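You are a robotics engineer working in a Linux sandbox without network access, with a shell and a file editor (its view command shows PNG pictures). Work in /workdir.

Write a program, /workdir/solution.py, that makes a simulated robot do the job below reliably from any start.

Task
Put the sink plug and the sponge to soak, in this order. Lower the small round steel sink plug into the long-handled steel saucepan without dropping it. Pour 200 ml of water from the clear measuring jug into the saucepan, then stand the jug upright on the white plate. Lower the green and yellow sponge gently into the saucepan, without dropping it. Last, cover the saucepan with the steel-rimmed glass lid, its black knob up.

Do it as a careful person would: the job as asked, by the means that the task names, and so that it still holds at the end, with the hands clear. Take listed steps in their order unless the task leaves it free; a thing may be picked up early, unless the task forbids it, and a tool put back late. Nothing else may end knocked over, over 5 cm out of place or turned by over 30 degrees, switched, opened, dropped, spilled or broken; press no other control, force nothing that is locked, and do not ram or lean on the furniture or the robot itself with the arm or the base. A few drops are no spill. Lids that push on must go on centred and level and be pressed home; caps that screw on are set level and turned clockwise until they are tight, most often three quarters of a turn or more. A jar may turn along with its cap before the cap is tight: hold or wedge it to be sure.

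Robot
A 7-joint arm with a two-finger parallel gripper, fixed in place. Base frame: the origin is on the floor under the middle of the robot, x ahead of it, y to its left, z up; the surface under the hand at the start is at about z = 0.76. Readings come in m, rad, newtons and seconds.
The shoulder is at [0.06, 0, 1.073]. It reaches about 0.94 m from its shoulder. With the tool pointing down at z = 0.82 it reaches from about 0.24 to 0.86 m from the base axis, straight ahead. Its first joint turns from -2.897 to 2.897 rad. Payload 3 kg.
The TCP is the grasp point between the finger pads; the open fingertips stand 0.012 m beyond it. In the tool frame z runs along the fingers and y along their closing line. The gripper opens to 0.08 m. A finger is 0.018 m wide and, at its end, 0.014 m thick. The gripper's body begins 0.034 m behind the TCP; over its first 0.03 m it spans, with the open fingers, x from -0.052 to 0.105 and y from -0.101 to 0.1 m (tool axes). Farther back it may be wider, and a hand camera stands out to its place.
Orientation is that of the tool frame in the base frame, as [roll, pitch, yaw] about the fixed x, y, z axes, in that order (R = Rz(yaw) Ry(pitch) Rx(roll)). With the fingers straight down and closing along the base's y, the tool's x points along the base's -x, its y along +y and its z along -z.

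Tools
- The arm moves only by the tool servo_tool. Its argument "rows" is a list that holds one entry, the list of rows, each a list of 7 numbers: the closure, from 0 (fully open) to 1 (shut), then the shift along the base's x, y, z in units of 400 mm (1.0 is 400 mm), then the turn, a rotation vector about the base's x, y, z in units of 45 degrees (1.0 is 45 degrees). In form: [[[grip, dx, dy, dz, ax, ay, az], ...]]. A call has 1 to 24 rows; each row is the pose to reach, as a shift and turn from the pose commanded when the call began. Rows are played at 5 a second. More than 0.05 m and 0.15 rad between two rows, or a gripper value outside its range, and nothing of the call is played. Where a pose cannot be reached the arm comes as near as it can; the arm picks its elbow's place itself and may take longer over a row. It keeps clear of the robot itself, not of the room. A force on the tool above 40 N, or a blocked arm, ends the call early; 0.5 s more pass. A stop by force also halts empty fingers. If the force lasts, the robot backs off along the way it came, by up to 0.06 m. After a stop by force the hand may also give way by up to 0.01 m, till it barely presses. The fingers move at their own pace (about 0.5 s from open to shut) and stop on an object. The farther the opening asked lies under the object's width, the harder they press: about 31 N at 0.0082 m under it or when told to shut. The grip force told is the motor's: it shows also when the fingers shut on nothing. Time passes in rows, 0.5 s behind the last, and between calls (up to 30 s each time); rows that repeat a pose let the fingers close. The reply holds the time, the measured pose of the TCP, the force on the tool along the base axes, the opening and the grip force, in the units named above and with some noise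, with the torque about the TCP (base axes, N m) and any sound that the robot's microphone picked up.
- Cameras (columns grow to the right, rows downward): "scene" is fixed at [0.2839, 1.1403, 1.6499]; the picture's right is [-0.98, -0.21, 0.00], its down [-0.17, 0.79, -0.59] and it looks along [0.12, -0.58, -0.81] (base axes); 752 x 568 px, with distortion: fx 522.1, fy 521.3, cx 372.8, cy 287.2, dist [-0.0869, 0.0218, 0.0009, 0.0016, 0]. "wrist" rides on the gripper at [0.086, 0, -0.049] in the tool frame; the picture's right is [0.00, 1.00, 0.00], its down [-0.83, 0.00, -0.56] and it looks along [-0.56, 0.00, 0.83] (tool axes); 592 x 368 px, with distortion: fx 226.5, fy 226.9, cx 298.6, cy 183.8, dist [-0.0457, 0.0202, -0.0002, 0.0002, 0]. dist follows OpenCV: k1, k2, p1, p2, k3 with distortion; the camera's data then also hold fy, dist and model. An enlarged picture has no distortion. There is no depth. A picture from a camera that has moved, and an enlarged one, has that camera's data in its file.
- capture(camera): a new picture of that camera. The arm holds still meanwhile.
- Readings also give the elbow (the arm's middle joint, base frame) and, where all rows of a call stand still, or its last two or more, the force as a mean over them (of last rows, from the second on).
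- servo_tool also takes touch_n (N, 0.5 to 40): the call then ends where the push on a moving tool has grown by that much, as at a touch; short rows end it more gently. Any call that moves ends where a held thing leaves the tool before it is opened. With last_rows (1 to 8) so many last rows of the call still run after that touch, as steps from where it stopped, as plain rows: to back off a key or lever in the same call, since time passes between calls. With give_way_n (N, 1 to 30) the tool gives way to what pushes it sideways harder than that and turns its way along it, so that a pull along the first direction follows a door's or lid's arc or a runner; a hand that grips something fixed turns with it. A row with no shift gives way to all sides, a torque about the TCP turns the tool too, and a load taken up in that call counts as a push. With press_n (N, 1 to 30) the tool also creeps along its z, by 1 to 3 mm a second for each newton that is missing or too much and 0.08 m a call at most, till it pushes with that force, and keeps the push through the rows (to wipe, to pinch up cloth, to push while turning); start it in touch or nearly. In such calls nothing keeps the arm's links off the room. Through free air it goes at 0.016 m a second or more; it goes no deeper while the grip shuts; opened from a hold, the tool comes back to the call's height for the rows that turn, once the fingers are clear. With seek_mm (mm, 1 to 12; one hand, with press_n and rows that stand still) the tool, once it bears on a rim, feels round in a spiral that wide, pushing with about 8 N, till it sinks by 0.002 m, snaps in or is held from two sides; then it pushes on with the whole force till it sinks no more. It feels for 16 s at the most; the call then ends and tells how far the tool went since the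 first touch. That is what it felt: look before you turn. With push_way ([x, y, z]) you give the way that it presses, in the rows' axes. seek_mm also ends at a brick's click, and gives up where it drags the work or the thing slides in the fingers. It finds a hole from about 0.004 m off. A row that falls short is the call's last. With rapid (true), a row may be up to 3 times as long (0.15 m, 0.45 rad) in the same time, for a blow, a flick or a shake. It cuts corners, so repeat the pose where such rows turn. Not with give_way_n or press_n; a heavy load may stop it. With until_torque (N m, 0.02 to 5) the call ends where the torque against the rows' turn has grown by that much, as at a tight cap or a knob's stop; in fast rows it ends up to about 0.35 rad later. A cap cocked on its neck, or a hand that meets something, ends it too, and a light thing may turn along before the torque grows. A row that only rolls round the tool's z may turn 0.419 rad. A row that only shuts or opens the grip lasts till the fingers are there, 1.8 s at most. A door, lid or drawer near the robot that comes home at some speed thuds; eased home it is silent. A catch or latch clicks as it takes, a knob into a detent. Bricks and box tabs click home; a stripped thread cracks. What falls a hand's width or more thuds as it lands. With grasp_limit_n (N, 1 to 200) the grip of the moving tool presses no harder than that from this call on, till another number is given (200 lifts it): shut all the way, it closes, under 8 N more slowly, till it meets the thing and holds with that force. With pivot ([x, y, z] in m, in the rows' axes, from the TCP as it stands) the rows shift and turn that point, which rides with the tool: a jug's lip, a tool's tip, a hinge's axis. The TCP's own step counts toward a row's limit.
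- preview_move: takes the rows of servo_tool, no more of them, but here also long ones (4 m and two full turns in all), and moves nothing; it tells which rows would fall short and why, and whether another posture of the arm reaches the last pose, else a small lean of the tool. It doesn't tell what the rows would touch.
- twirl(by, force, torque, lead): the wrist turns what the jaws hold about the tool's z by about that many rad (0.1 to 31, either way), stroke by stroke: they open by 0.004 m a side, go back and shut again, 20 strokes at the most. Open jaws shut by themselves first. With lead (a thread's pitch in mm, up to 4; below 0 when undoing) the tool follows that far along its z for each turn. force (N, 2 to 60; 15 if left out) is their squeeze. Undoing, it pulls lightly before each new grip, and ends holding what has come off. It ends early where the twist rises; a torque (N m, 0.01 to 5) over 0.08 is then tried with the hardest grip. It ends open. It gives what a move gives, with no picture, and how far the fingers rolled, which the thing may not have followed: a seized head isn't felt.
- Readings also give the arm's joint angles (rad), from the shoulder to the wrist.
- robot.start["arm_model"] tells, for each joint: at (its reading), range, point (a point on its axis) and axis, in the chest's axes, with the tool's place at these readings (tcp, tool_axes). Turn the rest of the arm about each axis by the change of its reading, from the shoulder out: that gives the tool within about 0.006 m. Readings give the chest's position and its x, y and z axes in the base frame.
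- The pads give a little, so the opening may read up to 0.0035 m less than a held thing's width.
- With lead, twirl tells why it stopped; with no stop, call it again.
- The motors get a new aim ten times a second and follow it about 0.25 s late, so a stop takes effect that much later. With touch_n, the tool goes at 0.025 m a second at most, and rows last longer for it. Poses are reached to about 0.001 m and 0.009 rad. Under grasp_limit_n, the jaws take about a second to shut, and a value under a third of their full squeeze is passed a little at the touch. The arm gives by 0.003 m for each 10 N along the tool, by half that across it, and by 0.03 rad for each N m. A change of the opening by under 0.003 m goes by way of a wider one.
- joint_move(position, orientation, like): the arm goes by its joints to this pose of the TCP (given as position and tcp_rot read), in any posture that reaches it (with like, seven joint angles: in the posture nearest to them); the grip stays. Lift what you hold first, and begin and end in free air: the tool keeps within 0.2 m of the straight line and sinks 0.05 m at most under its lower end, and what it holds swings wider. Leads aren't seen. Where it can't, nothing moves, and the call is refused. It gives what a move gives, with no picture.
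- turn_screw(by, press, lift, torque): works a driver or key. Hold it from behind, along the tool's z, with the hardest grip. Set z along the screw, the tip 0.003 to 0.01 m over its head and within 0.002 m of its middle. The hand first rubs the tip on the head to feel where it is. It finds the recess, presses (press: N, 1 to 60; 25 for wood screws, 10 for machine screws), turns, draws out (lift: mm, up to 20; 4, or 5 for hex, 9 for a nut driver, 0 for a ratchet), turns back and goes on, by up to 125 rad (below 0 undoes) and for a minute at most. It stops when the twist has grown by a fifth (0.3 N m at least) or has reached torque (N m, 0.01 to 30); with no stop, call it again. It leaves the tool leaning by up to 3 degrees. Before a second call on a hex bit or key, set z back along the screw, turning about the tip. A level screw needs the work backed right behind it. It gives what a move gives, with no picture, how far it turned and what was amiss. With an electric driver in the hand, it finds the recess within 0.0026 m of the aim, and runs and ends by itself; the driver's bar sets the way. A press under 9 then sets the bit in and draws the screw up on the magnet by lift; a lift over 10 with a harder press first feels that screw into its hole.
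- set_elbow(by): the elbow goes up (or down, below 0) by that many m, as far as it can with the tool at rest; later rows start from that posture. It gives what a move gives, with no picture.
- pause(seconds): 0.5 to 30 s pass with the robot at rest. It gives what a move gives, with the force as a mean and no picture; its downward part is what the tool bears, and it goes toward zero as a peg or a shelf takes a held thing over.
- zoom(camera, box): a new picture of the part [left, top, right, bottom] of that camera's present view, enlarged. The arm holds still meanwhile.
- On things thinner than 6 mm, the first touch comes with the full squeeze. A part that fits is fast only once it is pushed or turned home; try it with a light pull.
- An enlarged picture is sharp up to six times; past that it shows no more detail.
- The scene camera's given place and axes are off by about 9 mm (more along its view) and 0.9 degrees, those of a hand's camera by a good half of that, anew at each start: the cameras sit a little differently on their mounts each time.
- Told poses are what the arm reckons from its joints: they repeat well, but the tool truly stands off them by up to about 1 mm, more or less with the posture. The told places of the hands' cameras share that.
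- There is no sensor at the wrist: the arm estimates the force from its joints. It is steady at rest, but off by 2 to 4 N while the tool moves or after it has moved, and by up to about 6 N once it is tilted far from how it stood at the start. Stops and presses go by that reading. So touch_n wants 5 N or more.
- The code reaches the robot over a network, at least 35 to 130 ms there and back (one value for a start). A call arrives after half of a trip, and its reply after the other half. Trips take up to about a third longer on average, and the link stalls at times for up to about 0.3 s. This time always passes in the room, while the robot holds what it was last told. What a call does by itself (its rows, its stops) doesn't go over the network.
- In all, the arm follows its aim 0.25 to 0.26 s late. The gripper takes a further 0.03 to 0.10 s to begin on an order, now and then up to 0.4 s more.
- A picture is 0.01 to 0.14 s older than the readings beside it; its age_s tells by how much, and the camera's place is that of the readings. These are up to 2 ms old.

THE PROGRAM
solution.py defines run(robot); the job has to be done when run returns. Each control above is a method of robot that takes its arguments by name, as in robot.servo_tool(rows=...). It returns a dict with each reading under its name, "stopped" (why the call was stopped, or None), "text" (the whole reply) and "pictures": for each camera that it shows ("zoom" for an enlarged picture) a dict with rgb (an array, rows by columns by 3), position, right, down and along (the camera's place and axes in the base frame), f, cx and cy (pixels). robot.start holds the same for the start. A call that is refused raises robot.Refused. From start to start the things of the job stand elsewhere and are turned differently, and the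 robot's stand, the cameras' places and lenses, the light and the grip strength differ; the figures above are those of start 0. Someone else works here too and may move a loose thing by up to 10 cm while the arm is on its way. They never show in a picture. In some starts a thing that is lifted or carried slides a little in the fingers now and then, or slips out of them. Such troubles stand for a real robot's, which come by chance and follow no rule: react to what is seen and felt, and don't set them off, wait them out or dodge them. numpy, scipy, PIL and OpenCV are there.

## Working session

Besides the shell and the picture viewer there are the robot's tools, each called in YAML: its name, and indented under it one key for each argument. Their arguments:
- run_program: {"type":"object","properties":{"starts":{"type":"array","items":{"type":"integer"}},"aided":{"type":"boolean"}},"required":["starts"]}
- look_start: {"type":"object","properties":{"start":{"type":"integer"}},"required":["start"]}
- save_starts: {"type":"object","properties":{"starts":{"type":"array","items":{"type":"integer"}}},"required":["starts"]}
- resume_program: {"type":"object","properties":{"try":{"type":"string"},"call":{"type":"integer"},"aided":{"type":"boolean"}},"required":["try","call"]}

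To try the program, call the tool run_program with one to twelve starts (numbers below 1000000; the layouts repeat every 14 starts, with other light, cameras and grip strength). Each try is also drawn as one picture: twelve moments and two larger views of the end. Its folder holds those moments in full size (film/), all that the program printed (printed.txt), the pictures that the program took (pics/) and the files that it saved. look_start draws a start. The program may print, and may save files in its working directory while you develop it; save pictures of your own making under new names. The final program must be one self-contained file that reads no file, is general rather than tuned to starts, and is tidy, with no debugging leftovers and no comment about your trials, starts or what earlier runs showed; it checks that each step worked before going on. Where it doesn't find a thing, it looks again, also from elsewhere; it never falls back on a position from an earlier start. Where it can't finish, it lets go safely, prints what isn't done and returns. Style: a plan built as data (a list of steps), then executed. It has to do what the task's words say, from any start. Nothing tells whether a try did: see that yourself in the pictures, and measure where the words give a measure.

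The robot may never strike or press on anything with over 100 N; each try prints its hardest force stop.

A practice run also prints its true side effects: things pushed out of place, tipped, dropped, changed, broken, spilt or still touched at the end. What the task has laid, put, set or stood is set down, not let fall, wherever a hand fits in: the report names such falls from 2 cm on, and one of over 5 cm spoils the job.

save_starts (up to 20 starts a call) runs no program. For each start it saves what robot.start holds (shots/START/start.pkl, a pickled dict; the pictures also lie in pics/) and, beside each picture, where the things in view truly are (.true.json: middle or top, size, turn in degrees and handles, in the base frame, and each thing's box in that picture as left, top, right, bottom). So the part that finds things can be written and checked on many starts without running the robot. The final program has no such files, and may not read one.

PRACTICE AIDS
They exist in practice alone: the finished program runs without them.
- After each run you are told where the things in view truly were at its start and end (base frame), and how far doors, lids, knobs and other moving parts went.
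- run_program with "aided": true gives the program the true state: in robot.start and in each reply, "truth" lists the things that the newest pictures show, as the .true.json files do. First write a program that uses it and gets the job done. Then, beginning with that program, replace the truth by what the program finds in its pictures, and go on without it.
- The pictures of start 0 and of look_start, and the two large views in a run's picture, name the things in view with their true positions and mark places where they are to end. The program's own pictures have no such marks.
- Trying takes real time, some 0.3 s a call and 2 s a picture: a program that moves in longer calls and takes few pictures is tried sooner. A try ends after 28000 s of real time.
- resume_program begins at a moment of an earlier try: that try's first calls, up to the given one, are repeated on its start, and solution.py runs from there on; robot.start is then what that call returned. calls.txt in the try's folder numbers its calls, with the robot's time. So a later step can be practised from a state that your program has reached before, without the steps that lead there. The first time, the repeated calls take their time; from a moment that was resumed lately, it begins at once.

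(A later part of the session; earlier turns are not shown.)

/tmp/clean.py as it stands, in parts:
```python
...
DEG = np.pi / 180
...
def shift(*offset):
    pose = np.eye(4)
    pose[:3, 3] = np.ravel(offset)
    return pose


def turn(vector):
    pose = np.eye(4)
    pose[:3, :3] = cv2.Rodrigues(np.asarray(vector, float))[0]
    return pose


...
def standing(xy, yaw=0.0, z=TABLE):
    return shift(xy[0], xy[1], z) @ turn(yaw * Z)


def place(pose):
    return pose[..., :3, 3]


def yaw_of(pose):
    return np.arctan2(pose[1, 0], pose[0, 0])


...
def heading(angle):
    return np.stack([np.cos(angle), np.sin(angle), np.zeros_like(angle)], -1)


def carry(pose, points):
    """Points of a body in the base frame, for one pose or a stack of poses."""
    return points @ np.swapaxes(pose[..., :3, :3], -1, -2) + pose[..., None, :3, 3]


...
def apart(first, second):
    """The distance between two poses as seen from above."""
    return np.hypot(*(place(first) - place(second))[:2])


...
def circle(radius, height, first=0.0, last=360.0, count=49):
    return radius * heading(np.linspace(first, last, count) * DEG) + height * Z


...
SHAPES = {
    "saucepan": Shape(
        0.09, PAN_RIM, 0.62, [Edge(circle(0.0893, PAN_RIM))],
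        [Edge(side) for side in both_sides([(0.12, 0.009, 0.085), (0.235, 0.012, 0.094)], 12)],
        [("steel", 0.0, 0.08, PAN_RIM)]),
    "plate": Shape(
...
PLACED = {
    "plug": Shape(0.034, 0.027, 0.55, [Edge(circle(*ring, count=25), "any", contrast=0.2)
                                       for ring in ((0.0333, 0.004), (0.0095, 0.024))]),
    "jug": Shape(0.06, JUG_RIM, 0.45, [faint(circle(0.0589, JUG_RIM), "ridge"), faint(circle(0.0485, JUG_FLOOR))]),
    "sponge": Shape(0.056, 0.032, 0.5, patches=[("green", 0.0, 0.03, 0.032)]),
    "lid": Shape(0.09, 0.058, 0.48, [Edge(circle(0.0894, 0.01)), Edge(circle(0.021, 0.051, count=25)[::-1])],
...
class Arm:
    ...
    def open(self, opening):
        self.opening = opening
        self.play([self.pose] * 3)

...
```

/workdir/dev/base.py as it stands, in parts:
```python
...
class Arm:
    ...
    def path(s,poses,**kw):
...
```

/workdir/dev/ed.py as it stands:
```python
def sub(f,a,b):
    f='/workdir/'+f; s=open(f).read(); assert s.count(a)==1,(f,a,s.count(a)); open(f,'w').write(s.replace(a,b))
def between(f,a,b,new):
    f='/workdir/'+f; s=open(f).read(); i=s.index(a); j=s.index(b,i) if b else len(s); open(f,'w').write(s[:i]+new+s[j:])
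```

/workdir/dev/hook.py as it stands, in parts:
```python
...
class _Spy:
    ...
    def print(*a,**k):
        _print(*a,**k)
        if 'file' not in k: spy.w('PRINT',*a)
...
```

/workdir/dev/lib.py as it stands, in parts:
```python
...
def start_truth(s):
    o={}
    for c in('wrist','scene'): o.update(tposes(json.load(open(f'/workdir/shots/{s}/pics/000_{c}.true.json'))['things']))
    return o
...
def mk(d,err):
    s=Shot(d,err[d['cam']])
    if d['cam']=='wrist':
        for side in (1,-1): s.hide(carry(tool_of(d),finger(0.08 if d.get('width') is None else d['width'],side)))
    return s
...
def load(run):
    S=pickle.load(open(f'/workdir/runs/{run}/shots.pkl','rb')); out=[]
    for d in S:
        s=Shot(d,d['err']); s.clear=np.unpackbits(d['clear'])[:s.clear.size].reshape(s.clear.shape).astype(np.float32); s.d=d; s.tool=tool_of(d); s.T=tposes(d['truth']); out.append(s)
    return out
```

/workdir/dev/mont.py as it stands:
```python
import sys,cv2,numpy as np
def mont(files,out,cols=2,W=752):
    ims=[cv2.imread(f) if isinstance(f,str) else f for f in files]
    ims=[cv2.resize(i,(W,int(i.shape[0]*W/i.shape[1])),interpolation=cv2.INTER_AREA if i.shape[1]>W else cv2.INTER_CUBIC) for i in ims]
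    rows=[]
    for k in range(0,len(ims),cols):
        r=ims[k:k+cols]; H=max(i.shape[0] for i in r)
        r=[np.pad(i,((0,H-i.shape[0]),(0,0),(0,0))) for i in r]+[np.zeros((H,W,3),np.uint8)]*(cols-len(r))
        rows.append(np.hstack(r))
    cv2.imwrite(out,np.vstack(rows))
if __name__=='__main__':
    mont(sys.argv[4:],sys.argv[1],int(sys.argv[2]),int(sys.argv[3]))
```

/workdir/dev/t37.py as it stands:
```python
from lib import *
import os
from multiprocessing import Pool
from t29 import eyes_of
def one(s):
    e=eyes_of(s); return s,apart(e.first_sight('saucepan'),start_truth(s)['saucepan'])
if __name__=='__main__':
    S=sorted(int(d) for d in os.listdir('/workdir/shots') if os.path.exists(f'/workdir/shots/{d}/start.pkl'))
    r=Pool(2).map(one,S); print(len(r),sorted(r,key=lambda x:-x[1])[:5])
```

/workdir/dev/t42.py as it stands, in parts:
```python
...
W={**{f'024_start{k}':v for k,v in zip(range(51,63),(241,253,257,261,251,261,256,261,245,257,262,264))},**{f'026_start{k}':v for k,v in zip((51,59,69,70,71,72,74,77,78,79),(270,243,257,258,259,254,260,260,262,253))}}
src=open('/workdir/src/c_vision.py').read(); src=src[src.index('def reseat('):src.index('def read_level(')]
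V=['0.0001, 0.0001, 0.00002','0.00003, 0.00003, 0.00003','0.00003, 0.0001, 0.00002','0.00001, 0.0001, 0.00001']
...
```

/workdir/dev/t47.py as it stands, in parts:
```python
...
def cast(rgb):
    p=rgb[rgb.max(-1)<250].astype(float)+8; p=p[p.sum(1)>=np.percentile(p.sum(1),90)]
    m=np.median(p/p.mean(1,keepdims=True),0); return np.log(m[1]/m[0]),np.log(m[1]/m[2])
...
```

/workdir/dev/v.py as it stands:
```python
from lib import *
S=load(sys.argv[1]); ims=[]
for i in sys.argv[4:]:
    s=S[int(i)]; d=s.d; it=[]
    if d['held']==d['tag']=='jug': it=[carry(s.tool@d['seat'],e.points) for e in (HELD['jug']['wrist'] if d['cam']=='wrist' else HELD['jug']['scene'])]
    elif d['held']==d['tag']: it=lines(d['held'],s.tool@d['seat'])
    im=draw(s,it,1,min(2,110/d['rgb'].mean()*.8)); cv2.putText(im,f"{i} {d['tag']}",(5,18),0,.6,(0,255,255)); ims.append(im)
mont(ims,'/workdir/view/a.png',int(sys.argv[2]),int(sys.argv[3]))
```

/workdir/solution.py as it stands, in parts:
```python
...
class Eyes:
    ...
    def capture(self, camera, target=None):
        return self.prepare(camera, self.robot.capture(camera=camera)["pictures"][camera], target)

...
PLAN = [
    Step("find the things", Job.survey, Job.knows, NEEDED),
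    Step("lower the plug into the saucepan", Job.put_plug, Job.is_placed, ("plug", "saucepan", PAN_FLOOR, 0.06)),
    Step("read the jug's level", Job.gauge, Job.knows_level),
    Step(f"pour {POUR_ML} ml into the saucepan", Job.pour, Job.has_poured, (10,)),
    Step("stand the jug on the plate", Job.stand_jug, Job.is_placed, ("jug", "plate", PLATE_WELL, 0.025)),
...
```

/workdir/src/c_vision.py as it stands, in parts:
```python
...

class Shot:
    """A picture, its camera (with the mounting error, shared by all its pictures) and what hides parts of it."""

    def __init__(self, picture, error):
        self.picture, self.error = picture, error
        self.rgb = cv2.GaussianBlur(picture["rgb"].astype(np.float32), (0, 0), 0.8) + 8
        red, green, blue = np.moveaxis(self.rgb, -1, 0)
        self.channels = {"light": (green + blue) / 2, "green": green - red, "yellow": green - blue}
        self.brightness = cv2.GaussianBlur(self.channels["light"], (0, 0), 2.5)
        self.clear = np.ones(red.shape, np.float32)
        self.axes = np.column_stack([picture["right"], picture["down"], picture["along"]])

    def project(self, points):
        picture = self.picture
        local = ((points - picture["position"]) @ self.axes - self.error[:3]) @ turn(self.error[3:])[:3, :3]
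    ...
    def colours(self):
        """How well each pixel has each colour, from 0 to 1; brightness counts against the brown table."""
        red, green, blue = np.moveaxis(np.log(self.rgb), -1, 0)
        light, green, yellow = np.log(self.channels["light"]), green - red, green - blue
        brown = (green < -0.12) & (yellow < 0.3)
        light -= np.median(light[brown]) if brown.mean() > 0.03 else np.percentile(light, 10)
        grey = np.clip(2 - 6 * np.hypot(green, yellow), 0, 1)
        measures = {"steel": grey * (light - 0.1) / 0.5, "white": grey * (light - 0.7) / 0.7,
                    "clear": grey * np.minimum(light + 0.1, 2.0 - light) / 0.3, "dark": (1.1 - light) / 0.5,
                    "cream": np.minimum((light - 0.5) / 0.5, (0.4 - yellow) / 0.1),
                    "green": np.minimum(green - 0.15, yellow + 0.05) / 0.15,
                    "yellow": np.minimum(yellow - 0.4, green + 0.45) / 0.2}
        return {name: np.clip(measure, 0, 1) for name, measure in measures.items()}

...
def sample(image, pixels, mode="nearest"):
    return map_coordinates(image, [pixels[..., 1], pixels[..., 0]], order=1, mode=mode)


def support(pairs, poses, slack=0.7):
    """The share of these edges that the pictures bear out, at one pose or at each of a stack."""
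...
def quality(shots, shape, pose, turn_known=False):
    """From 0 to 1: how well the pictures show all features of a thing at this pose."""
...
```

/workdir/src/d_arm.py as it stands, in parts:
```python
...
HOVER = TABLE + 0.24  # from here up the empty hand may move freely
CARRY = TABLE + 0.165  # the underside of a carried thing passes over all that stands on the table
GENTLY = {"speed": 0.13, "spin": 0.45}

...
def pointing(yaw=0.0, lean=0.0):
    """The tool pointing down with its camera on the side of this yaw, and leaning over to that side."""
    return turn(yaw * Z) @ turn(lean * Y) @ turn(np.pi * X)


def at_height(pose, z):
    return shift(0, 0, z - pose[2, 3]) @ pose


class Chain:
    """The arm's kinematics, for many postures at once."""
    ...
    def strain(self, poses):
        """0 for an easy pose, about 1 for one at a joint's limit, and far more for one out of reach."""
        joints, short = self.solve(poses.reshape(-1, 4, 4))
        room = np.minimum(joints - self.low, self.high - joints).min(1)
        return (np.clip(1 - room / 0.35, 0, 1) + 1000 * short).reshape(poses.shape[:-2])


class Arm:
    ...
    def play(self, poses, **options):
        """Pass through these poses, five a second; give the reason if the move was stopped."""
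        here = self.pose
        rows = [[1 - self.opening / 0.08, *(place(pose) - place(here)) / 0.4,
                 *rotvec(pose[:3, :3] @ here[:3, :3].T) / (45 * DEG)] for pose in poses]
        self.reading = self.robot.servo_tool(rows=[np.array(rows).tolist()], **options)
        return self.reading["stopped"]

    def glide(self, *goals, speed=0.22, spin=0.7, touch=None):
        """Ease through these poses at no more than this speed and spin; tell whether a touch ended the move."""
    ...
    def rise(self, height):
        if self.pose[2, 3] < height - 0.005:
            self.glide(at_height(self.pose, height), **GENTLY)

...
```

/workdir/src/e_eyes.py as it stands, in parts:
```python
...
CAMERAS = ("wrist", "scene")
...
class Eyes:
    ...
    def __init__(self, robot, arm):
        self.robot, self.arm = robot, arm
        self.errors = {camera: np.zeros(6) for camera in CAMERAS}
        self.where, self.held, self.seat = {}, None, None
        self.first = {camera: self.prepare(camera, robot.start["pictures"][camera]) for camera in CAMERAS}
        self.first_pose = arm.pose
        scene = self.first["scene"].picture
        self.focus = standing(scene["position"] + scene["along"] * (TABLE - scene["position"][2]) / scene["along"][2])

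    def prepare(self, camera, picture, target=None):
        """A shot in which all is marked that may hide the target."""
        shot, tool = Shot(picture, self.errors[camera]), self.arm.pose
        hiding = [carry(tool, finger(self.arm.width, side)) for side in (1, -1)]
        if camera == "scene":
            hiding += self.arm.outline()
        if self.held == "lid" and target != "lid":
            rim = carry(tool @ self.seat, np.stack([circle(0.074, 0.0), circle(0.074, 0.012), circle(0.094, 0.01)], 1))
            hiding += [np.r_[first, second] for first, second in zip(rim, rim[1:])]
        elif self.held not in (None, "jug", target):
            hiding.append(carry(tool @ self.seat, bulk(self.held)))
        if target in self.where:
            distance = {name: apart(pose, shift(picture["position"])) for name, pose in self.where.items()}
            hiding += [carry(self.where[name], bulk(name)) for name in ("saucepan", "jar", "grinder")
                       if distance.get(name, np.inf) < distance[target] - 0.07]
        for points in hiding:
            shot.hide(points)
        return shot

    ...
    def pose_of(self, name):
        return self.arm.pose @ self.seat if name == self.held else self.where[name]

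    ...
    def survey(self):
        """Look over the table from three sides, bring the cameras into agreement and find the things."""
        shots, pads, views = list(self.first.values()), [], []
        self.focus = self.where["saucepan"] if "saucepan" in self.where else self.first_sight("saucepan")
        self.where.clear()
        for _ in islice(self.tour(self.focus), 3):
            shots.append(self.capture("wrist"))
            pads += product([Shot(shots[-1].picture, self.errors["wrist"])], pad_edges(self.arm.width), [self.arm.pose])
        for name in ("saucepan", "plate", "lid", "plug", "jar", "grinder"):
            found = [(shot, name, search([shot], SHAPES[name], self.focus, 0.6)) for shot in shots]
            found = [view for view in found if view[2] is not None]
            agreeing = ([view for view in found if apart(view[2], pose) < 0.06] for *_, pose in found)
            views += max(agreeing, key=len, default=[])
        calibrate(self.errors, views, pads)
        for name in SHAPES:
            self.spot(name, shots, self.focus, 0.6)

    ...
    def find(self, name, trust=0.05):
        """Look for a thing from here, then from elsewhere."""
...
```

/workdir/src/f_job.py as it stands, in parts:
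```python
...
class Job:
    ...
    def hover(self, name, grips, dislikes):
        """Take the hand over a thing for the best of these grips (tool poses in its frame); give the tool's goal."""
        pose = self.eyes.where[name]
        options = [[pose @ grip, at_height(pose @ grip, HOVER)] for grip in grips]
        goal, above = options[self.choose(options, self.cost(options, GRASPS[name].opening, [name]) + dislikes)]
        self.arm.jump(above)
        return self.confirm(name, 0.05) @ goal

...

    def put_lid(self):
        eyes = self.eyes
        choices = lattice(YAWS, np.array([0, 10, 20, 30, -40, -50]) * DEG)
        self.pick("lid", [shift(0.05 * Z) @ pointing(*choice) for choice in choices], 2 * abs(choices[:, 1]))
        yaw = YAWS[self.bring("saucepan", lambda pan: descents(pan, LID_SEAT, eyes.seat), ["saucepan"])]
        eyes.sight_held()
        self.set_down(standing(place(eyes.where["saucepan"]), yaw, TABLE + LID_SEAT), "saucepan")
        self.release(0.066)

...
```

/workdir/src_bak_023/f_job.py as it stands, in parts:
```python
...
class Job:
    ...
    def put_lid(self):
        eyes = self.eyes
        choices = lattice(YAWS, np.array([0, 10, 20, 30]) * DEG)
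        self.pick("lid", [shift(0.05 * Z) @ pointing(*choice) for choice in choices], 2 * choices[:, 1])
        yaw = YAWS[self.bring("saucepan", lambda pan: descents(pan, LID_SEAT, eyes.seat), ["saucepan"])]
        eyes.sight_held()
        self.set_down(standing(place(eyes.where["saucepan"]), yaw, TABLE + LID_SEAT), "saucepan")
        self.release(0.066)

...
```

save_starts:
  starts: [2060,2061,2062,2063,2064,2065,2066,2067,2068,2069,2070,2071,2072,2073,2074,2075,2076,2077,2078,2079]

```text
shots/2060: start.pkl, pics/000_scene.true.json, pics/000_wrist.true.json
shots/2061: start.pkl, pics/000_scene.true.json, pics/000_wrist.true.json
shots/2062: start.pkl, pics/000_scene.true.json, pics/000_wrist.true.json
shots/2063: start.pkl, pics/000_scene.true.json, pics/000_wrist.true.json
shots/2064: start.pkl, pics/000_scene.true.json, pics/000_wrist.true.json
shots/2065: start.pkl, pics/000_scene.true.json, pics/000_wrist.true.json
shots/2066: start.pkl, pics/000_scene.true.json, pics/000_wrist.true.json
shots/2067: start.pkl, pics/000_scene.true.json, pics/000_wrist.true.json
shots/2068: start.pkl, pics/000_scene.true.json, pics/000_wrist.true.json
shots/2069: start.pkl, pics/000_scene.true.json, pics/000_wrist.true.json
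shots/2070: start.pkl, pics/000_scene.true.json, pics/000_wrist.true.json
shots/2071: start.pkl, pics/000_scene.true.json, pics/000_wrist.true.json
shots/2072: start.pkl, pics/000_scene.true.json, pics/000_wrist.true.json
shots/2073: start.pkl, pics/000_scene.true.json, pics/000_wrist.true.json
shots/2074: start.pkl, pics/000_scene.true.json, pics/000_wrist.true.json
shots/2075: start.pkl, pics/000_scene.true.json, pics/000_wrist.true.json
shots/2076: start.pkl, pics/000_scene.true.json, pics/000_wrist.true.json
shots/2077: start.pkl, pics/000_scene.true.json, pics/000_wrist.true.json
shots/2078: start.pkl, pics/000_scene.true.json, pics/000_wrist.true.json
shots/2079: start.pkl, pics/000_scene.true.json, pics/000_wrist.true.json
```

```bash
cd /workdir && cp -r src src_bak_028 && cd dev && python - <<'EOF'
from ed import *
sub('src/c_vision.py','''class Shot:
    """A picture, its camera (with the mounting error, shared by all its pictures) and what hides parts of it."""

    def __init__(self, picture, error):
        self.picture, self.error = picture, error
        self.rgb = cv2.GaussianBlur(picture["rgb"].astype(np.float32), (0, 0), 0.8) + 8
''','''def colour_cast(picture):
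    """The colour that a camera gives to grey things, from the brightest pixels that are not burnt out."""
    pixels = picture["rgb"][picture["rgb"].max(-1) < 250].astype(np.float32) + 8
    bright = pixels[pixels.sum(1) >= np.percentile(pixels.sum(1), 90)]
    return np.median(bright / bright.mean(1, keepdims=True), 0)


class Shot:
    """A picture, its camera (whose mounting error and cast all its pictures share) and what hides parts of it."""

    def __init__(self, picture, error, cast):
        self.picture, self.error, self.burnt_out = picture, error, 263 / cast.max()
        self.rgb = (cv2.GaussianBlur(picture["rgb"].astype(np.float32), (0, 0), 0.8) + 8) / cast
''')
sub('src/c_vision.py','np.moveaxis(np.log(self.rgb), -1, 0)','np.moveaxis(np.log(np.minimum(self.rgb, self.burnt_out)), -1, 0)')
sub('src/e_eyes.py','''        self.where, self.held, self.seat = {}, None, None
''','''        self.casts = {camera: colour_cast(robot.start["pictures"][camera]) for camera in CAMERAS}
        self.where, self.held, self.seat = {}, None, None
''')
sub('src/e_eyes.py','''    def prepare(self, camera, picture, target=None):
        """A shot in which all is marked that may hide the target."""
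        shot, tool = Shot(picture, self.errors[camera]), self.arm.pose
''','''    def shot(self, camera, picture):
        return Shot(picture, self.errors[camera], self.casts[camera])

    def prepare(self, camera, picture, target=None):
        """A shot in which all is marked that may hide the target."""
        shot, tool = self.shot(camera, picture), self.arm.pose
''')
sub('src/e_eyes.py','''[Shot(shots[-1].picture, self.errors["wrist"])]''','''[self.shot("wrist", shots[-1].picture)]''')
sub('dev/lib.py',"""    for d in S:
        s=Shot(d,d['err']);""","""    casts={d['cam']:colour_cast(d) for d in S[:2]}
    for d in S:
        s=Shot(d,d['err'],casts[d['cam']]);""")
sub('dev/lib.py',"s=Shot(d,err[d['cam']])","s=Shot(d,err[d['cam']],colour_cast(d))")
EOF
cat > t48.py <<'EOF'
from lib import *
import os
S=sorted(int(d) for d in os.listdir('/workdir/shots') if os.path.exists(f'/workdir/shots/{d}/start.pkl'))
R={c:[] for c in CAMERAS}
for s in S:
    d=pickle.load(open(f'/workdir/shots/{s}/start.pkl','rb'))
    for c in CAMERAS:
        p=d['pictures'][c]; g=p['rgb'].astype(np.float32).mean(-1); k=colour_cast(p)
        hf=g-cv2.GaussianBlur(g,(0,0),1.5); gx=lambda a:np.hypot(*np.gradient(a))
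        R[c].append([s,np.median(g),(g>248).mean(),np.hypot(np.log(k[1]/k[0]),np.log(k[1]/k[2])),1.48*np.median(abs(hf)),np.percentile(gx(cv2.GaussianBlur(g,(0,0),.5)),99.5)/np.percentile(gx(cv2.GaussianBlur(g,(0,0),2.5)),99.5)])
for c in CAMERAS:
    A=np.array(R[c])
    for k,n in enumerate(('bright','burnt','cast','grain','sharp'),1):
        o=A[np.argsort(A[:,k])]; print(c,n,*['%.2f@%d'%(r[k],r[0]) for r in o[:3]],'| med %.2f |'%np.median(A[:,k]),*['%.2f@%d'%(r[k],r[0]) for r in o[-4:]])
EOF
```

```text
(no output)
```

```bash
cd /workdir/dev && python t48.py && time python t37.py
```

```text
wrist bright 60.33@2018 64.00@2033 64.33@22 | med 92.00 | 129.33@96 131.33@2003 140.00@2064 148.00@2050
wrist burnt 0.00@1 0.00@5 0.00@14 | med 0.00 | 0.03@1016 0.03@2 0.04@2050 0.04@2013
wrist cast 0.00@1011 0.00@2033 0.00@15 | med 0.04 | 0.10@2046 0.10@2062 0.11@21 0.14@1015
wrist grain 0.81@1012 0.86@87 0.87@16 | med 1.49 | 2.65@1016 2.66@93 2.78@51 3.05@43
wrist sharp 1.87@14 1.89@0 1.91@96 | med 2.39 | 3.01@43 3.07@2039 3.13@20 3.14@2065
scene bright 57.67@2069 58.00@2009 65.33@2023 | med 94.50 | 125.00@77 135.33@1009 157.33@2003 158.33@42
scene burnt 0.00@1 0.00@27 0.00@38 | med 0.00 | 0.05@1009 0.05@92 0.06@42 0.06@2003
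scene cast 0.00@1013 0.00@43 0.00@2015 | med 0.03 | 0.11@66 0.14@21 0.16@94 0.49@1008
scene grain 0.95@2061 0.95@2055 1.04@24 | med 1.63 | 2.73@9 2.76@60 2.76@52 2.97@2050
scene sharp 2.21@2038 2.26@71 2.27@2019 | med 2.65 | 3.14@1019 3.15@79 3.15@2054 3.24@8
180 [(1015, np.float64(0.0402415322834522)), (2063, np.float64(0.03848213777799087)), (93, np.float64(0.0367252743623458)), (2040, np.float64(0.036717864327649966)), (68, np.float64(0.035823494244643))]
real	1m9.070s
user	2m5.535s
sys	0m7.531s
```

```bash
cd /workdir/dev && cat > t49.py <<'EOF'
from lib import *
import re,collections
from multiprocessing import Pool
cv2.setNumThreads(1)
def one(r):
    S=load(r); out=[]
    for l in open(f'/workdir/runs/{r}/log.txt'):
        m=re.match(r'\s+search ([a-z]+)(PLACED)? \[([\d, -]+)\] (\S+) <\[(.*?)\] yaw (\S+) .*?> q=(\S+)',l)
        if not m: continue
        ids=list(map(int,m[3].split(',')))
        if len(ids)==1 and ids[0]<5: continue
        p=list(map(float,m[5].split(','))); pose=standing(p,float(m[6])*DEG,p[2])
        out.append((m[1]+(m[2] or ''),float(m[7]),quality([S[i] for i in ids],(PLACED if m[2] else SHAPES)[m[1]],pose,float(m[4])>0),r,ids))
    return out
if __name__=='__main__':
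    R=sum(Pool(2).map(one,[p.split('/')[-2] for p in sorted(glob.glob('/workdir/runs/02[568]*/shots.pkl'))]),[])
    for n in sorted({r[0] for r in R}):
        A=sorted([r for r in R if r[0]==n],key=lambda r:r[2]-r[1]); print(n,len(A),'mean d %.3f'%np.mean([r[2]-r[1] for r in A]),*['%.2f>%.2f %s %s;'%r[1:] for r in A[:2]+A[-1:]])
EOF
time python t49.py
```

```text
grinder 18 mean d 0.003 0.83>0.82 025_start66 [0, 1, 2, 3, 4]; 0.80>0.79 026_start77 [0, 1, 2, 3, 4]; 0.78>0.84 026_start71 [0, 1, 2, 3, 4];
jar 19 mean d -0.001 0.94>0.92 026_start51 [0, 1, 2, 3, 4]; 0.94>0.93 026_start70 [0, 1, 2, 3, 4]; 0.92>0.93 028_start1008 [0, 1, 2, 3, 4];
jug 88 mean d 0.004 0.74>0.73 025_start64 [25, 26]; 0.62>0.61 026_start51 [5, 6]; 0.57>0.72 028_start1008 [17, 18];
jugPLACED 19 mean d 0.000 0.72>0.71 026_start59 [44]; 0.70>0.70 026_start51 [38]; 0.64>0.65 026_start79 [38];
lid 52 mean d 0.001 0.82>0.81 025_start65 [70, 71]; 0.94>0.93 025_start67 [0, 1, 2, 3, 4]; 0.92>0.93 028_start1019 [0, 1, 2, 3, 4];
lidPLACED 8 mean d 0.001 0.75>0.75 025_start68 [88]; 0.70>0.70 025_start64 [85]; 0.54>0.55 028_start1008 [89];
plate 57 mean d 0.007 0.91>0.88 025_start66 [50, 51]; 0.95>0.93 028_start1017 [42, 43]; 0.59>0.92 028_start1008 [59, 60];
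plug 52 mean d 0.003 0.94>0.93 028_start1008 [7]; 0.92>0.91 025_start66 [5, 6]; 0.83>0.97 028_start1008 [0, 1, 2, 3, 4];
plugPLACED 9 mean d -0.002 0.80>0.80 025_start65 [17]; 0.79>0.79 025_start67 [17]; 0.82>0.82 028_start1017 [13];
saucepan 106 mean d 0.008 0.82>0.77 025_start66 [15, 16]; 0.74>0.71 028_start1019 [11, 12]; 0.58>0.94 028_start1008 [9, 10];
sponge 51 mean d 0.001 0.70>0.60 025_start66 [63, 64]; 0.71>0.61 025_start66 [57, 58]; 0.76>0.88 028_start1008 [64, 65];
spongePLACED 9 mean d -0.001 0.93>0.92 025_start66 [69]; 0.93>0.93 025_start63 [70]; 0.97>0.97 028_start1019 [55];
real	0m10.979s
user	0m15.221s
sys	0m4.867s
```

```bash
cd /workdir && grep -n "STEP\|PRINT\|MOVED" runs/028_start1019/log.txt | tail -22; awk '/STEP cover/{f=1} f' runs/028_start1019/log.txt | head -24 | cut -c1-230; python - <<'EOF'
import pickle
d=pickle.load(open('/workdir/shots/1019/start.pkl','rb')); print(d['arm_model'],d['chest position'])
EOF
```

```text
3:STEP find the things [0s]
51:STEP lower the plug into the saucepan [45s]
84:STEP read the jug's level [98s]
91:PRINT The jug holds about 300 ml.
92:STEP pour 200 ml into the saucepan [105s]
160:PRINT Poured about 200 ml.
162:STEP stand the jug on the plate [453s]
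192:STEP lower the sponge into the saucepan [501s]
226:STEP cover the saucepan with the lid [587s]
233:MOVED saucepan lid [0.821, 0.361, 0.789] -80.0 -> [0.904, 0.38, 0.789] -82.0 0
237:PRINT Setback in 'cover the saucepan with the lid': the lid is not where the hand went.
239:PRINT Setback in 'cover the saucepan with the lid': there is no safe way for the hand.
240:PRINT Setback in 'cover the saucepan with the lid': there is no safe way for the hand.
241:PRINT Setback in 'cover the saucepan with the lid': there is no safe way for the hand.
242:PRINT Setback in 'cover the saucepan with the lid': there is no safe way for the hand.
243:PRINT Setback in 'cover the saucepan with the lid': there is no safe way for the hand.
244:PRINT Setback in 'cover the saucepan with the lid': there is no safe way for the hand.
245:PRINT Setback in 'cover the saucepan with the lid': there is no safe way for the hand.
246:STEP take the hand away [601s]
248:PRINT Not done: cover the saucepan with the lid
STEP cover the saucepan with the lid [587s]
choose (., .) -> 128 cost 0.88 twist 5 [587s]
  #104 joint_move n= t=179.2 p=[0.823, 0.3602, 0.9999] rot=[-3.136, 0.345, -2.604] F=[0.4, -1.6, -0.3] w=0.0718 0.1 q=[0.43, 0.91, 0.01, 0.97, 0.03, 0.92, -0.11] 
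   shot 56 wrist lid
   shot 57 scene lid
   search lid [56, 57] 0.05 <[0.8223, 0.3609, 0.76] yaw 0.5 tilt 0.0> q=0.96 err [1.3, -0.1, 0.0] true yaw -80.0 tilt 0
  #107 servo_tool n=7 t=181.7 p=[0.8218, 0.3615, 0.8496] rot=[3.138, 0.349, -2.607] F=[1.1, -0.9, -0.2] w=0.0658 0.1 q=[0.43, 1.1, 0.02, 1.02, 0.03, 0.68, -0.12] 
MOVED saucepan lid [0.821, 0.361, 0.789] -80.0 -> [0.904, 0.38, 0.789] -82.0 0
   shot 58 wrist lid
   shot 59 scene lid
   search lid [58, 59] 0.15 <[0.905, 0.3794, 0.76] yaw 0.5 tilt 0.0> q=0.92 err [1.0, -0.6, 0.0] true yaw -82.0 tilt 0
PRINT Setback in 'cover the saucepan with the lid': the lid is not where the hand went.
  #110 servo_tool n=10 t=184.8 p=[0.8214, 0.3615, 1.0006] rot=[3.138, 0.349, -2.607] F=[-1.2, -1.5, 0.7] w=0.0658 0.1 q=[0.42, 0.9, 0.03, 0.98, 0.02, 0.91, -0.11] 
PRINT Setback in 'cover the saucepan with the lid': there is no safe way for the hand.
PRINT Setback in 'cover the saucepan with the lid': there is no safe way for the hand.
PRINT Setback in 'cover the saucepan with the lid': there is no safe way for the hand.
PRINT Setback in 'cover the saucepan with the lid': there is no safe way for the hand.
PRINT Setback in 'cover the saucepan with the lid': there is no safe way for the hand.
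PRINT Setback in 'cover the saucepan with the lid': there is no safe way for the hand.
PRINT Setback in 'cover the saucepan with the lid': there is no safe way for the hand.
STEP take the hand away [601s]
  #111 servo_tool n=7 t=187.4 p=[0.8216, 0.3611, 1.0993] rot=[3.138, 0.351, -2.609] F=[-0.6, -0.6, 0.6] w=0.0658 0.0 q=[0.42, 0.93, 0.03, 0.68, 0.02, 1.18, -0.1] 
PRINT Not done: cover the saucepan with the lid
{'at': [0.18675, -0.65904, 0.00593, 2.61014, 0.00384, 1.18944, 0.19007], 'range': [[-2.86234, 2.86234], [-1.72788, 1.72788], [-2.86234, 2.86234], [0.10472, 3.03687], [-2.86234, 2.86234], [-0.57596, 3.12414], [-3.64774, 2.07694]], 'point': [[0.06, 0.0, 0.0], [0.06, 0.0, 0.0], [-0.1302, -0.0359, 0.2498], [-0.0662, -0.0233, 0.3003], [0.314, 0.0501, 0.2344], [0.314, 0.0501, 0.2344], [0.4005, 0.0667, 0.1275]], 'axis': [[0.0, 0.0, 1.0], [-0.1857, 0.9826, 0.0], [-0.6018, -0.1137, 0.7905], [-0.1903, 0.9817, -0.0036], [0.9119, 0.1754, -0.3712], [-0.1889, 0.982, -0.0001], [0.001, 0.0001, -1.0]], 'slides': [False, False, False, False, False, False, False], 'tcp': [0.4006, 0.0667, 0.0275], 'tool_axes': [[-1.0, 0.0, -0.001], [0.0, 1.0, 0.0001], [0.001, 0.0001, -1.0]]} [-0.0, 0.0001, 1.0731]
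```

```bash
cd /workdir/dev && cat > t50.py <<'EOF'
from lib import *
import re,collections
from multiprocessing import Pool
cv2.setNumThreads(1)
def one(r):
    S=load(r); out=[]
    for l in open(f'/workdir/runs/{r}/log.txt'):
        m=re.match(r'\s+search (sponge)()? \[([\d, -]+)\] (\S+) <\[(.*?)\] yaw (\S+) .*?> q=(\S+)',l)
        if not m: continue
        ids=list(map(int,m[3].split(',')))
        p=list(map(float,m[5].split(','))); pose=standing(p,float(m[6])*DEG,p[2]); sh=SHAPES['sponge']; txt=''
        for i in ids[:2]:
            s=S[i]; L=np.log(s.rgb); px=s.project(carry(pose,np.concatenate([circle(q,.032) for q in (.01,.02,.028)]))); ok=sample(s.clear,px,'constant')>.99
            if ok.any(): txt+=' %s g%.2f y%.2f c%.2f e%.2f'%(s.d['cam'][0],np.median(sample(L[...,1]-L[...,0],px)[ok]),np.median(sample(L[...,1]-L[...,2],px)[ok]),sample(s.colours['green'],px)[ok].mean(),support(product([s],sh.marks),pose))
        out.append((quality([S[i] for i in ids],sh,pose,float(m[4])>0),r,ids,m[4],txt))
    return out
if __name__=='__main__':
    R=sorted(sum(Pool(2).map(one,[p.split('/')[-2] for p in sorted(glob.glob('/workdir/runs/02[2-8]*/shots.pkl'))]),[]))
    print(len(R))
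    for r in R[:10]+R[len(R)//2:][:3]: print('%.2f'%r[0],*r[1:])
EOF
time python t50.py
```

```text
100
0.49 023_start38 [60, 61] 0.15  w g0.22 y0.14 c0.46 e0.64 s g0.34 y0.24 c0.95 e0.96
0.59 025_start64 [60, 61] 0.15  w g0.21 y0.14 c0.39 e0.51 s g0.43 y0.31 c1.00 e0.91
0.60 025_start66 [63, 64] 0.15  w g0.21 y0.14 c0.38 e0.58 s g0.41 y0.29 c1.00 e0.96
0.61 025_start66 [57, 58] 0.15  w g0.21 y0.14 c0.38 e0.64 s g0.41 y0.29 c1.00 e0.96
0.62 025_start64 [64, 65] 0.15  w g0.21 y0.14 c0.40 e0.61 s g0.44 y0.31 c1.00 e0.91
0.64 023_start44 [49, 50] 0.15  w g0.21 y0.16 c0.44 e0.66 s g0.36 y0.25 c0.98 e0.94
0.65 023_start46 [49, 50] 0.15  w g0.20 y0.14 c0.38 e0.68 s g0.44 y0.31 c1.00 e0.97
0.66 023_start50 [52, 53] 0.15  w g0.23 y0.15 c0.53 e0.56 s g0.36 y0.26 c1.00 e0.88
0.80 024_start59 [0, 1, 2, 3, 4] 0.0  w g0.52 y0.36 c1.00 e0.96 s g0.39 y0.28 c0.99 e0.97
0.81 026_start59 [0, 1, 2, 3, 4] 0.0  w g0.52 y0.36 c1.00 e0.96 s g0.38 y0.28 c0.99 e0.97
0.88 025_start63 [62, 63] 0.05  w g0.50 y0.36 c1.00 e0.93 s g0.43 y0.31 c1.00 e0.97
0.88 028_start1008 [66, 67] 0.15  w g0.51 y0.36 c1.00 e0.89 s g0.46 y0.26 c1.00 e0.96
0.88 023_start43 [55, 56] 0.15  w g0.52 y0.38 c1.00 e0.93
real	0m10.682s
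user	0m17.099s
sys	0m2.815s
```

```bash
cd /workdir/dev && python - <<'EOF'
from ed import *
sub('src/c_vision.py','"green": np.minimum(green - 0.15, yellow + 0.05) / 0.15,','"green": np.minimum(green - 0.1, yellow - 0.02) / 0.12,')
EOF
python t50.py | head -8; python t49.py | grep sponge | cut -c1-200; python - <<'EOF'
import json
for t in json.load(open('/workdir/shots/1019/pics/000_scene.true.json'))['things']: print({k:v for k,v in t.items() if k not in('corners','box')})
EOF
rm -f ../view/a.png; python v.py 028_start1019 2 750 56 57 58 59
```

```text
100
0.70 025_start64 [60, 61] 0.15  w g0.21 y0.14 c0.88 e0.51 s g0.43 y0.31 c1.00 e0.91
0.74 023_start38 [60, 61] 0.15  w g0.22 y0.14 c0.93 e0.64 s g0.34 y0.24 c1.00 e0.96
0.74 023_start50 [52, 53] 0.15  w g0.23 y0.15 c0.97 e0.56 s g0.36 y0.26 c1.00 e0.88
0.74 025_start66 [63, 64] 0.15  w g0.21 y0.14 c0.86 e0.58 s g0.41 y0.29 c1.00 e0.96
0.75 025_start64 [64, 65] 0.15  w g0.21 y0.14 c0.89 e0.61 s g0.44 y0.31 c1.00 e0.91
0.77 025_start66 [57, 58] 0.15  w g0.21 y0.14 c0.86 e0.64 s g0.41 y0.29 c1.00 e0.96
0.79 023_start44 [49, 50] 0.15  w g0.21 y0.16 c0.90 e0.66 s g0.36 y0.25 c1.00 e0.94
sponge 51 mean d 0.021 0.90>0.90 025_start66 [61, 62]; 0.84>0.84 025_start67 [57, 58]; 0.59>0.75 025_start64 [64, 65];
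spongePLACED 9 mean d 0.000 0.93>0.93 025_start64 [70]; 0.93>0.93 025_start63 [70]; 0.93>0.93 025_start68 [73];
{'name': 'plug', 'centre': [0.412, 0.291, 0.773], 'size': [0.068, 0.068, 0.027], 'yaw': -8.0, 'tilt': 0, 'foot_top_z': [0.76, 0.787], 'handles': [[0.412, 0.291, 0.782]]}
{'name': 'saucepan', 'centre': [0.483, 0.55, 0.809], 'size': [0.344, 0.178, 0.097], 'yaw': 0.0, 'tilt': 0, 'foot_top_z': [0.76, 0.857], 'handles': [[0.593, 0.55, 0.845]]}
{'name': 'measuring jug', 'centre': [0.225, 0.57, 0.832], 'size': [0.173, 0.12, 0.145], 'yaw': 0.0, 'tilt': 0, 'foot_top_z': [0.76, 0.905], 'handles': [[0.305, 0.57, 0.84]]}
{'name': 'side plate', 'centre': [0.25, 0.79, 0.77], 'size': [0.19, 0.187, 0.02], 'yaw': 0.0, 'tilt': 0, 'foot_top_z': [0.76, 0.78]}
{'name': 'sponge', 'centre': [0.076, 0.395, 0.776], 'top_z': 0.792}
{'name': 'saucepan lid', 'centre': [0.821, 0.361, 0.789], 'size': [0.18, 0.18, 0.058], 'yaw': -80.0, 'tilt': 0, 'foot_top_z': [0.76, 0.818], 'handles': [[0.821, 0.361, 0.812]]}
```

View /workdir/view/a.png

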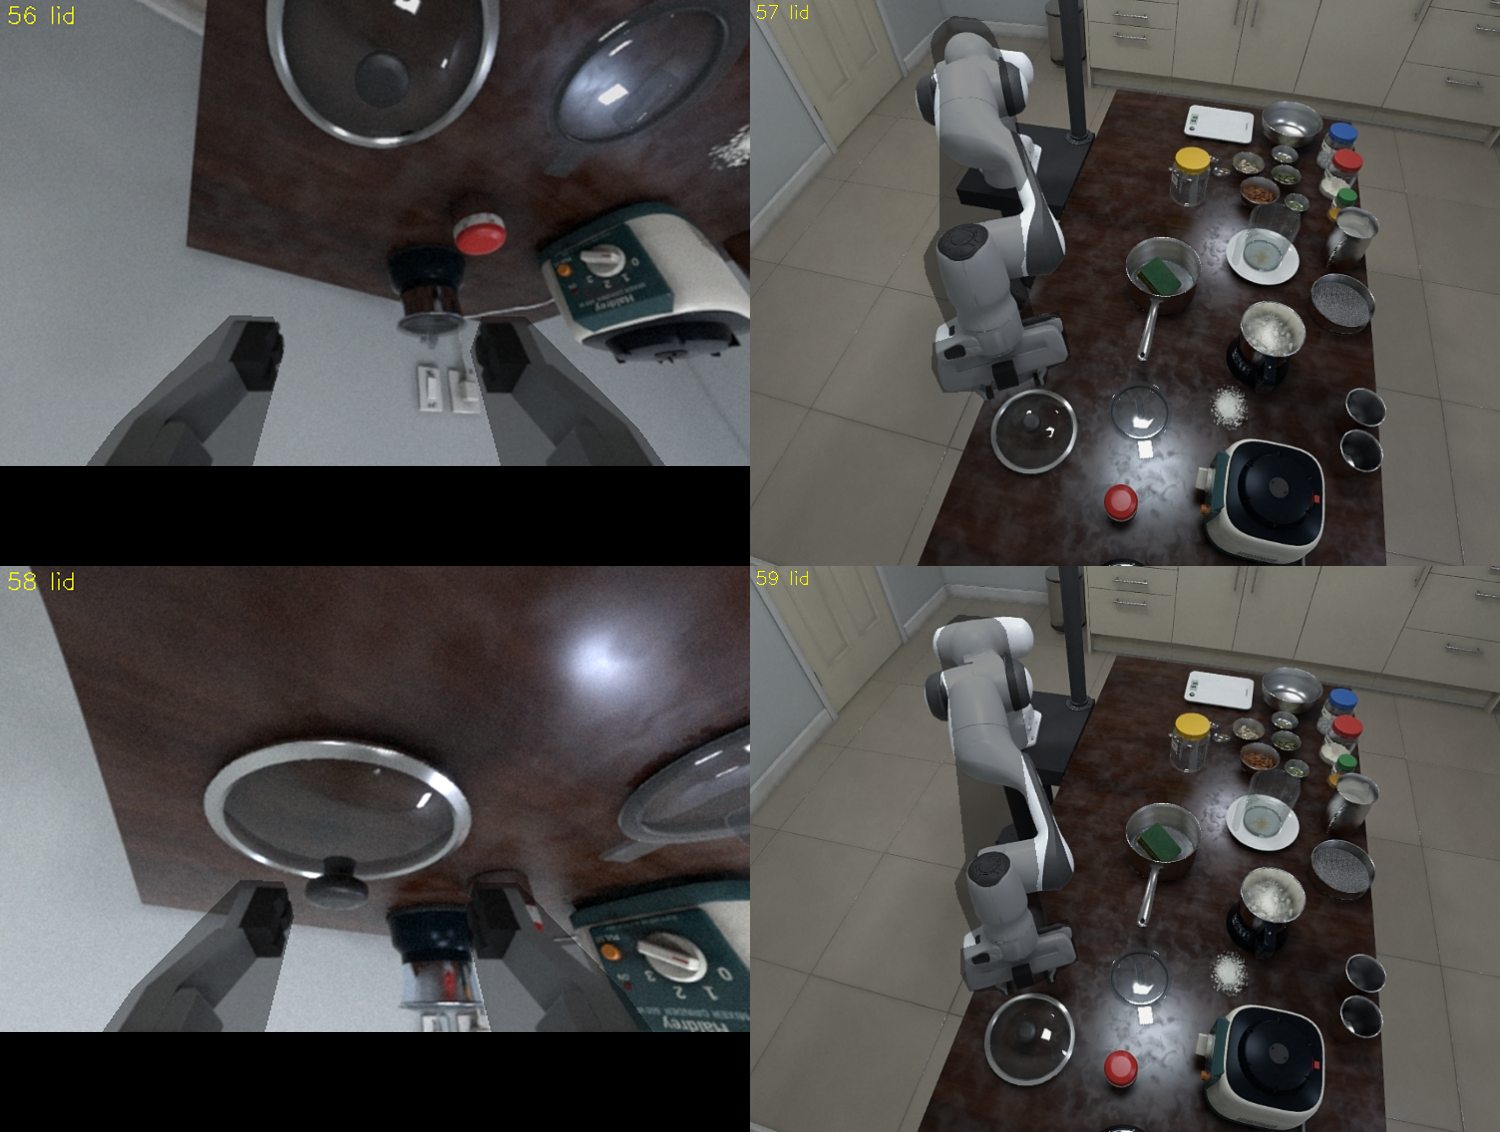

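```bash
cd /workdir/dev && python - <<'EOF'
from ed import *
sub('src/f_job.py','''    def put_lid(self):
        eyes = self.eyes
''','''    def draw_lid(self, distance):
        """Press the fingertips on the near edge of the lid and slide it towards the robot."""
        arm, lid = self.arm, self.eyes.where["lid"]
        bearing = arm.chain.bearing(place(lid))
        edge = turn((bearing - yaw_of(lid)) * Z) @ shift(-0.083, 0, 0.025)
        goal = self.hover("lid", [edge @ pointing(0, lean * DEG) for lean in (-30, -45)], 0)
        arm.opening = 0.015
        arm.glide(shift(0.02 * Z) @ goal, **GENTLY)
        arm.glide(shift(-0.01 * Z) @ goal, speed=0.012, touch=6)
        arm.play([shift(-pull * heading(bearing)) @ arm.pose for pull in np.r_[0, 0, np.linspace(0, distance, 20)]],
                 press_n=10, push_way=[0, 0, -1])
        arm.rise(HOVER)
        self.eyes.find("lid")

    def put_lid(self):
        eyes = self.eyes
        too_far = apart(eyes.pose_of("lid"), shift(self.arm.chain.points[0])) - REACH
        if too_far > 0 and not eyes.held:
            self.draw_lid(too_far + 0.03)
''')
sub('src/f_job.py','[0, 10, 20, 30, -40, -50]','[0, 10, 20, 30]')
sub('src/d_arm.py','''GENTLY =''','''REACH = 0.865  # up to here from the shoulder's axis the hand can grip a thing from above
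GENTLY =''')
EOF
cat > t51.py <<'EOF'
from lib import *
from types import SimpleNamespace as NS
import os
S=sorted(int(d) for d in os.listdir('/workdir/shots') if os.path.exists(f'/workdir/shots/{d}/start.pkl'))
H={}
for s in S:
    st=pickle.load(open(f'/workdir/shots/{s}/start.pkl','rb')); T=start_truth(s)
    if 'lid' in T: H.setdefault(s%14,[]).append((st['chest position'][2],apart(T['lid'],shift(.06,0,0))))
for k in sorted(H): print(k,np.min(H[k],0).round(3).tolist(),np.max(H[k],0).round(3).tolist())
ch=Chain(pickle.load(open(f'/workdir/shots/1019/start.pkl','rb')))
for r in np.arange(.82,.99,.01):
    p=standing((.06+r,0)); c=lambda g:ch.strain(np.array([p@g,at_height(p@g,HOVER)])).max()
    print('%.2f'%r,np.array([c(shift(.05*Z)@pointing(np.pi,l*DEG)) for l in(10,20,30)]),np.array([c(shift(-.083,0,.025)@pointing(0,l*DEG)) for l in(-15,-30,-45,-55)]))
EOF
python t51.py; tail -12 ../runs/028_start1019/calls.txt | cut -c1-100
```

```text
0 [1.073, 0.784] [1.073, 0.784]
1 [1.073, 0.649] [1.073, 0.649]
2 [1.073, 0.864] [1.073, 0.864]
3 [1.073, 0.714] [1.073, 0.714]
4 [1.073, 0.662] [1.073, 0.662]
5 [1.073, 0.792] [1.073, 0.793]
6 [1.073, 0.733] [1.073, 0.733]
7 [1.073, 0.642] [1.073, 0.642]
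8 [1.073, 0.809] [1.073, 0.809]
9 [1.073, 0.804] [1.073, 0.804]
10 [1.073, 0.827] [1.073, 0.827]
11 [1.073, 0.842] [1.073, 0.842]
12 [1.073, 0.805] [1.073, 0.805]
13 [1.073, 0.741] [1.073, 0.741]
0.82 [0.54 0.   0.  ] [ 0.    0.    0.64 22.38]
0.83 [2.21 0.   0.  ] [ 0.    0.    0.57 17.44]
0.84 [10.37  0.07  0.  ] [ 0.    0.    0.5  12.37]
0.85 [18.55  0.4   0.  ] [0.   0.   0.42 7.17]
0.86 [26.76  0.87  0.03] [0.   0.   0.35 1.83]
0.87 [35.01  8.23  0.35] [0.   0.   0.27 0.93]
0.88 [43.28 17.22  0.78] [0.   0.   0.19 0.85]
0.89 [51.58 26.24  7.08] [0.   0.   0.11 0.77]
0.90 [59.92 35.28 16.43] [0.   0.   0.02 0.68]
0.91 [68.28 44.34 25.79] [0.18 0.   0.   0.59]
0.92 [76.68 53.43 35.17] [0.55 0.   0.   0.49]
0.93 [85.11 62.54 44.57] [2.58 0.   0.   0.38]
0.94 [93.57 71.67 53.98] [11.39  0.09  0.    0.27]
0.95 [102.44  80.83  63.41] [20.23  0.42  0.    0.14]
0.96 [111.35  90.    72.85] [29.09  0.9   0.24  0.27]
0.97 [120.27  99.19  82.3 ] [37.98  8.95  0.61  0.65]
0.98 [129.22 108.41  91.77] [46.89 18.3   3.68  4.42]
0.99 [138.19 117.64 101.25] [55.83 27.66 13.25 13.81]
100 169.6 s servo_tool
101 171.0 s servo_tool
102 174.0 s servo_tool
103 174.1 s zoom
104 179.2 s joint_move
105 179.4 s capture
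106 179.5 s capture
107 181.7 s servo_tool
108 181.8 s capture
109 182.0 s capture
110 184.8 s servo_tool
111 187.4 s servo_tool
```

```bash
cd /workdir && sed -i 's/^REACH = 0.865 /REACH = 0.875 /' src/d_arm.py && python - <<'EOF'
import pickle
d=pickle.load(open('/workdir/shots/1019/start.pkl','rb'))
open('/workdir/dev/res.py','w').write(f'''

# ======== resume shim
del PLAN[1:-2]
_run2=run
def run(robot):
    st=robot.start
    st.setdefault('arm_model',{d['arm_model']!r})
    st['pictures']={{c:robot.capture(camera=c)['pictures'][c] for c in CAMERAS}}
    _run2(robot)
''')
EOF
cat src/*.py dev/hook.py dev/res.py > solution.py
```

```text
(no output)
```

resume_program:
  try: "028_start1019"
  call: 111
  aided: true

```text
start 1019: the program ran to its end; ended at 634 s after 146 calls; force stops 0; side effects: none; picture: runs/034_start1019/film.png
truly, at the start (base frame, m): plug middle [0.412, 0.291, 0.773], turned -8.0 degrees; saucepan middle [0.483, 0.55, 0.809], turned 0.0 degrees; measuring jug middle [0.225, 0.57, 0.832], turned 0.0 degrees; side plate middle [0.25, 0.79, 0.77], turned 0.0 degrees; sponge middle [0.076, 0.395, 0.776]; saucepan lid middle [0.821, 0.361, 0.789], turned -80.0 degrees
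truly, at the end (base frame, m): saucepan middle [0.483, 0.55, 0.809], turned 0.0 degrees; measuring jug middle [0.258, 0.779, 0.839], turned -50.0 degrees; side plate middle [0.25, 0.79, 0.77], turned 0.0 degrees; sponge middle [0.401, 0.543, 0.797]; saucepan lid middle [0.904, 0.38, 0.789], turned -82.0 degrees; storage jar lid middle [0.055, 0.565, 0.894], turned 12.0 degrees
truly, parts that move: dial turns from 0 (shut) to 355 (open) degrees: 0 at the start, 0 to 0 on the way, 0 at the end; mixer speed dial turns from 0 (shut) to 120 (open) degrees: 0 at the start, 0 to 0 on the way, 0 at the end; mixer pulse button slides from 0 (shut) to 4 (open) mm: -0 at the start, -0 to -0 on the way, -0 at the end
Setback in 'find the things': the jug is not to be seen.
Setback in 'find the things': the jug is not to be seen.
Setback in 'find the things': the jug is not to be seen.
Setback in 'find the things': the jug is not to be seen.
Setback in 'find the things': the jug is not to be seen.
Setback in 'find the things': the jug is not to be seen.
Setback in 'find the things': the jug is not to be seen.
Setback in 'find the things': the jug is not to be seen.
Not done: find the things; cover the saucepan with the lid
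```

```bash
cd /workdir && sed -i "s/^del PLAN\[1:-2\]/del PLAN[1:-2]\nNEEDED=('saucepan','lid'); PLAN[0]=PLAN[0]._replace(wanted=NEEDED); ATTEMPTS=3/" dev/res.py && cat src/*.py dev/hook.py dev/res.py > solution.py
```

```text
(no output)
```

resume_program:
  try: "028_start1019"
  call: 111
  aided: true

```text
start 1019: the program ran to its end; ended at 310 s after 57 calls; force stops 0; side effects: none; picture: runs/035_start1019/film.png
truly, at the start (base frame, m): plug middle [0.412, 0.291, 0.773], turned -8.0 degrees; saucepan middle [0.483, 0.55, 0.809], turned 0.0 degrees; measuring jug middle [0.225, 0.57, 0.832], turned 0.0 degrees; side plate middle [0.25, 0.79, 0.77], turned 0.0 degrees; sponge middle [0.076, 0.395, 0.776]; saucepan lid middle [0.821, 0.361, 0.789], turned -80.0 degrees
truly, at the end (base frame, m): saucepan middle [0.483, 0.55, 0.809], turned 0.0 degrees; measuring jug middle [0.258, 0.779, 0.839], turned -50.0 degrees; side plate middle [0.25, 0.79, 0.77], turned 0.0 degrees; sponge middle [0.401, 0.543, 0.797]; saucepan lid middle [0.4, 0.551, 0.875], turned -53.0 degrees; storage jar lid middle [0.055, 0.565, 0.894], turned 12.0 degrees; big grinder jar middle [0.577, 0.8, 0.833], turned 0.0 degrees; storage jar middle [0.055, 0.565, 0.829], turned 12.0 degrees
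truly, parts that move: dial turns from 0 (shut) to 355 (open) degrees: 0 at the start, 0 to 0 on the way, 0 at the end; mixer speed dial turns from 0 (shut) to 120 (open) degrees: 0 at the start, 0 to 0 on the way, 0 at the end; mixer pulse button slides from 0 (shut) to 4 (open) mm: -0 at the start, -0 to -0 on the way, -0 at the end
Setback in 'cover the saucepan with the lid': there is no safe way for the hand.
Setback in 'cover the saucepan with the lid': the arm did not reach its goal.
All steps are done.
```

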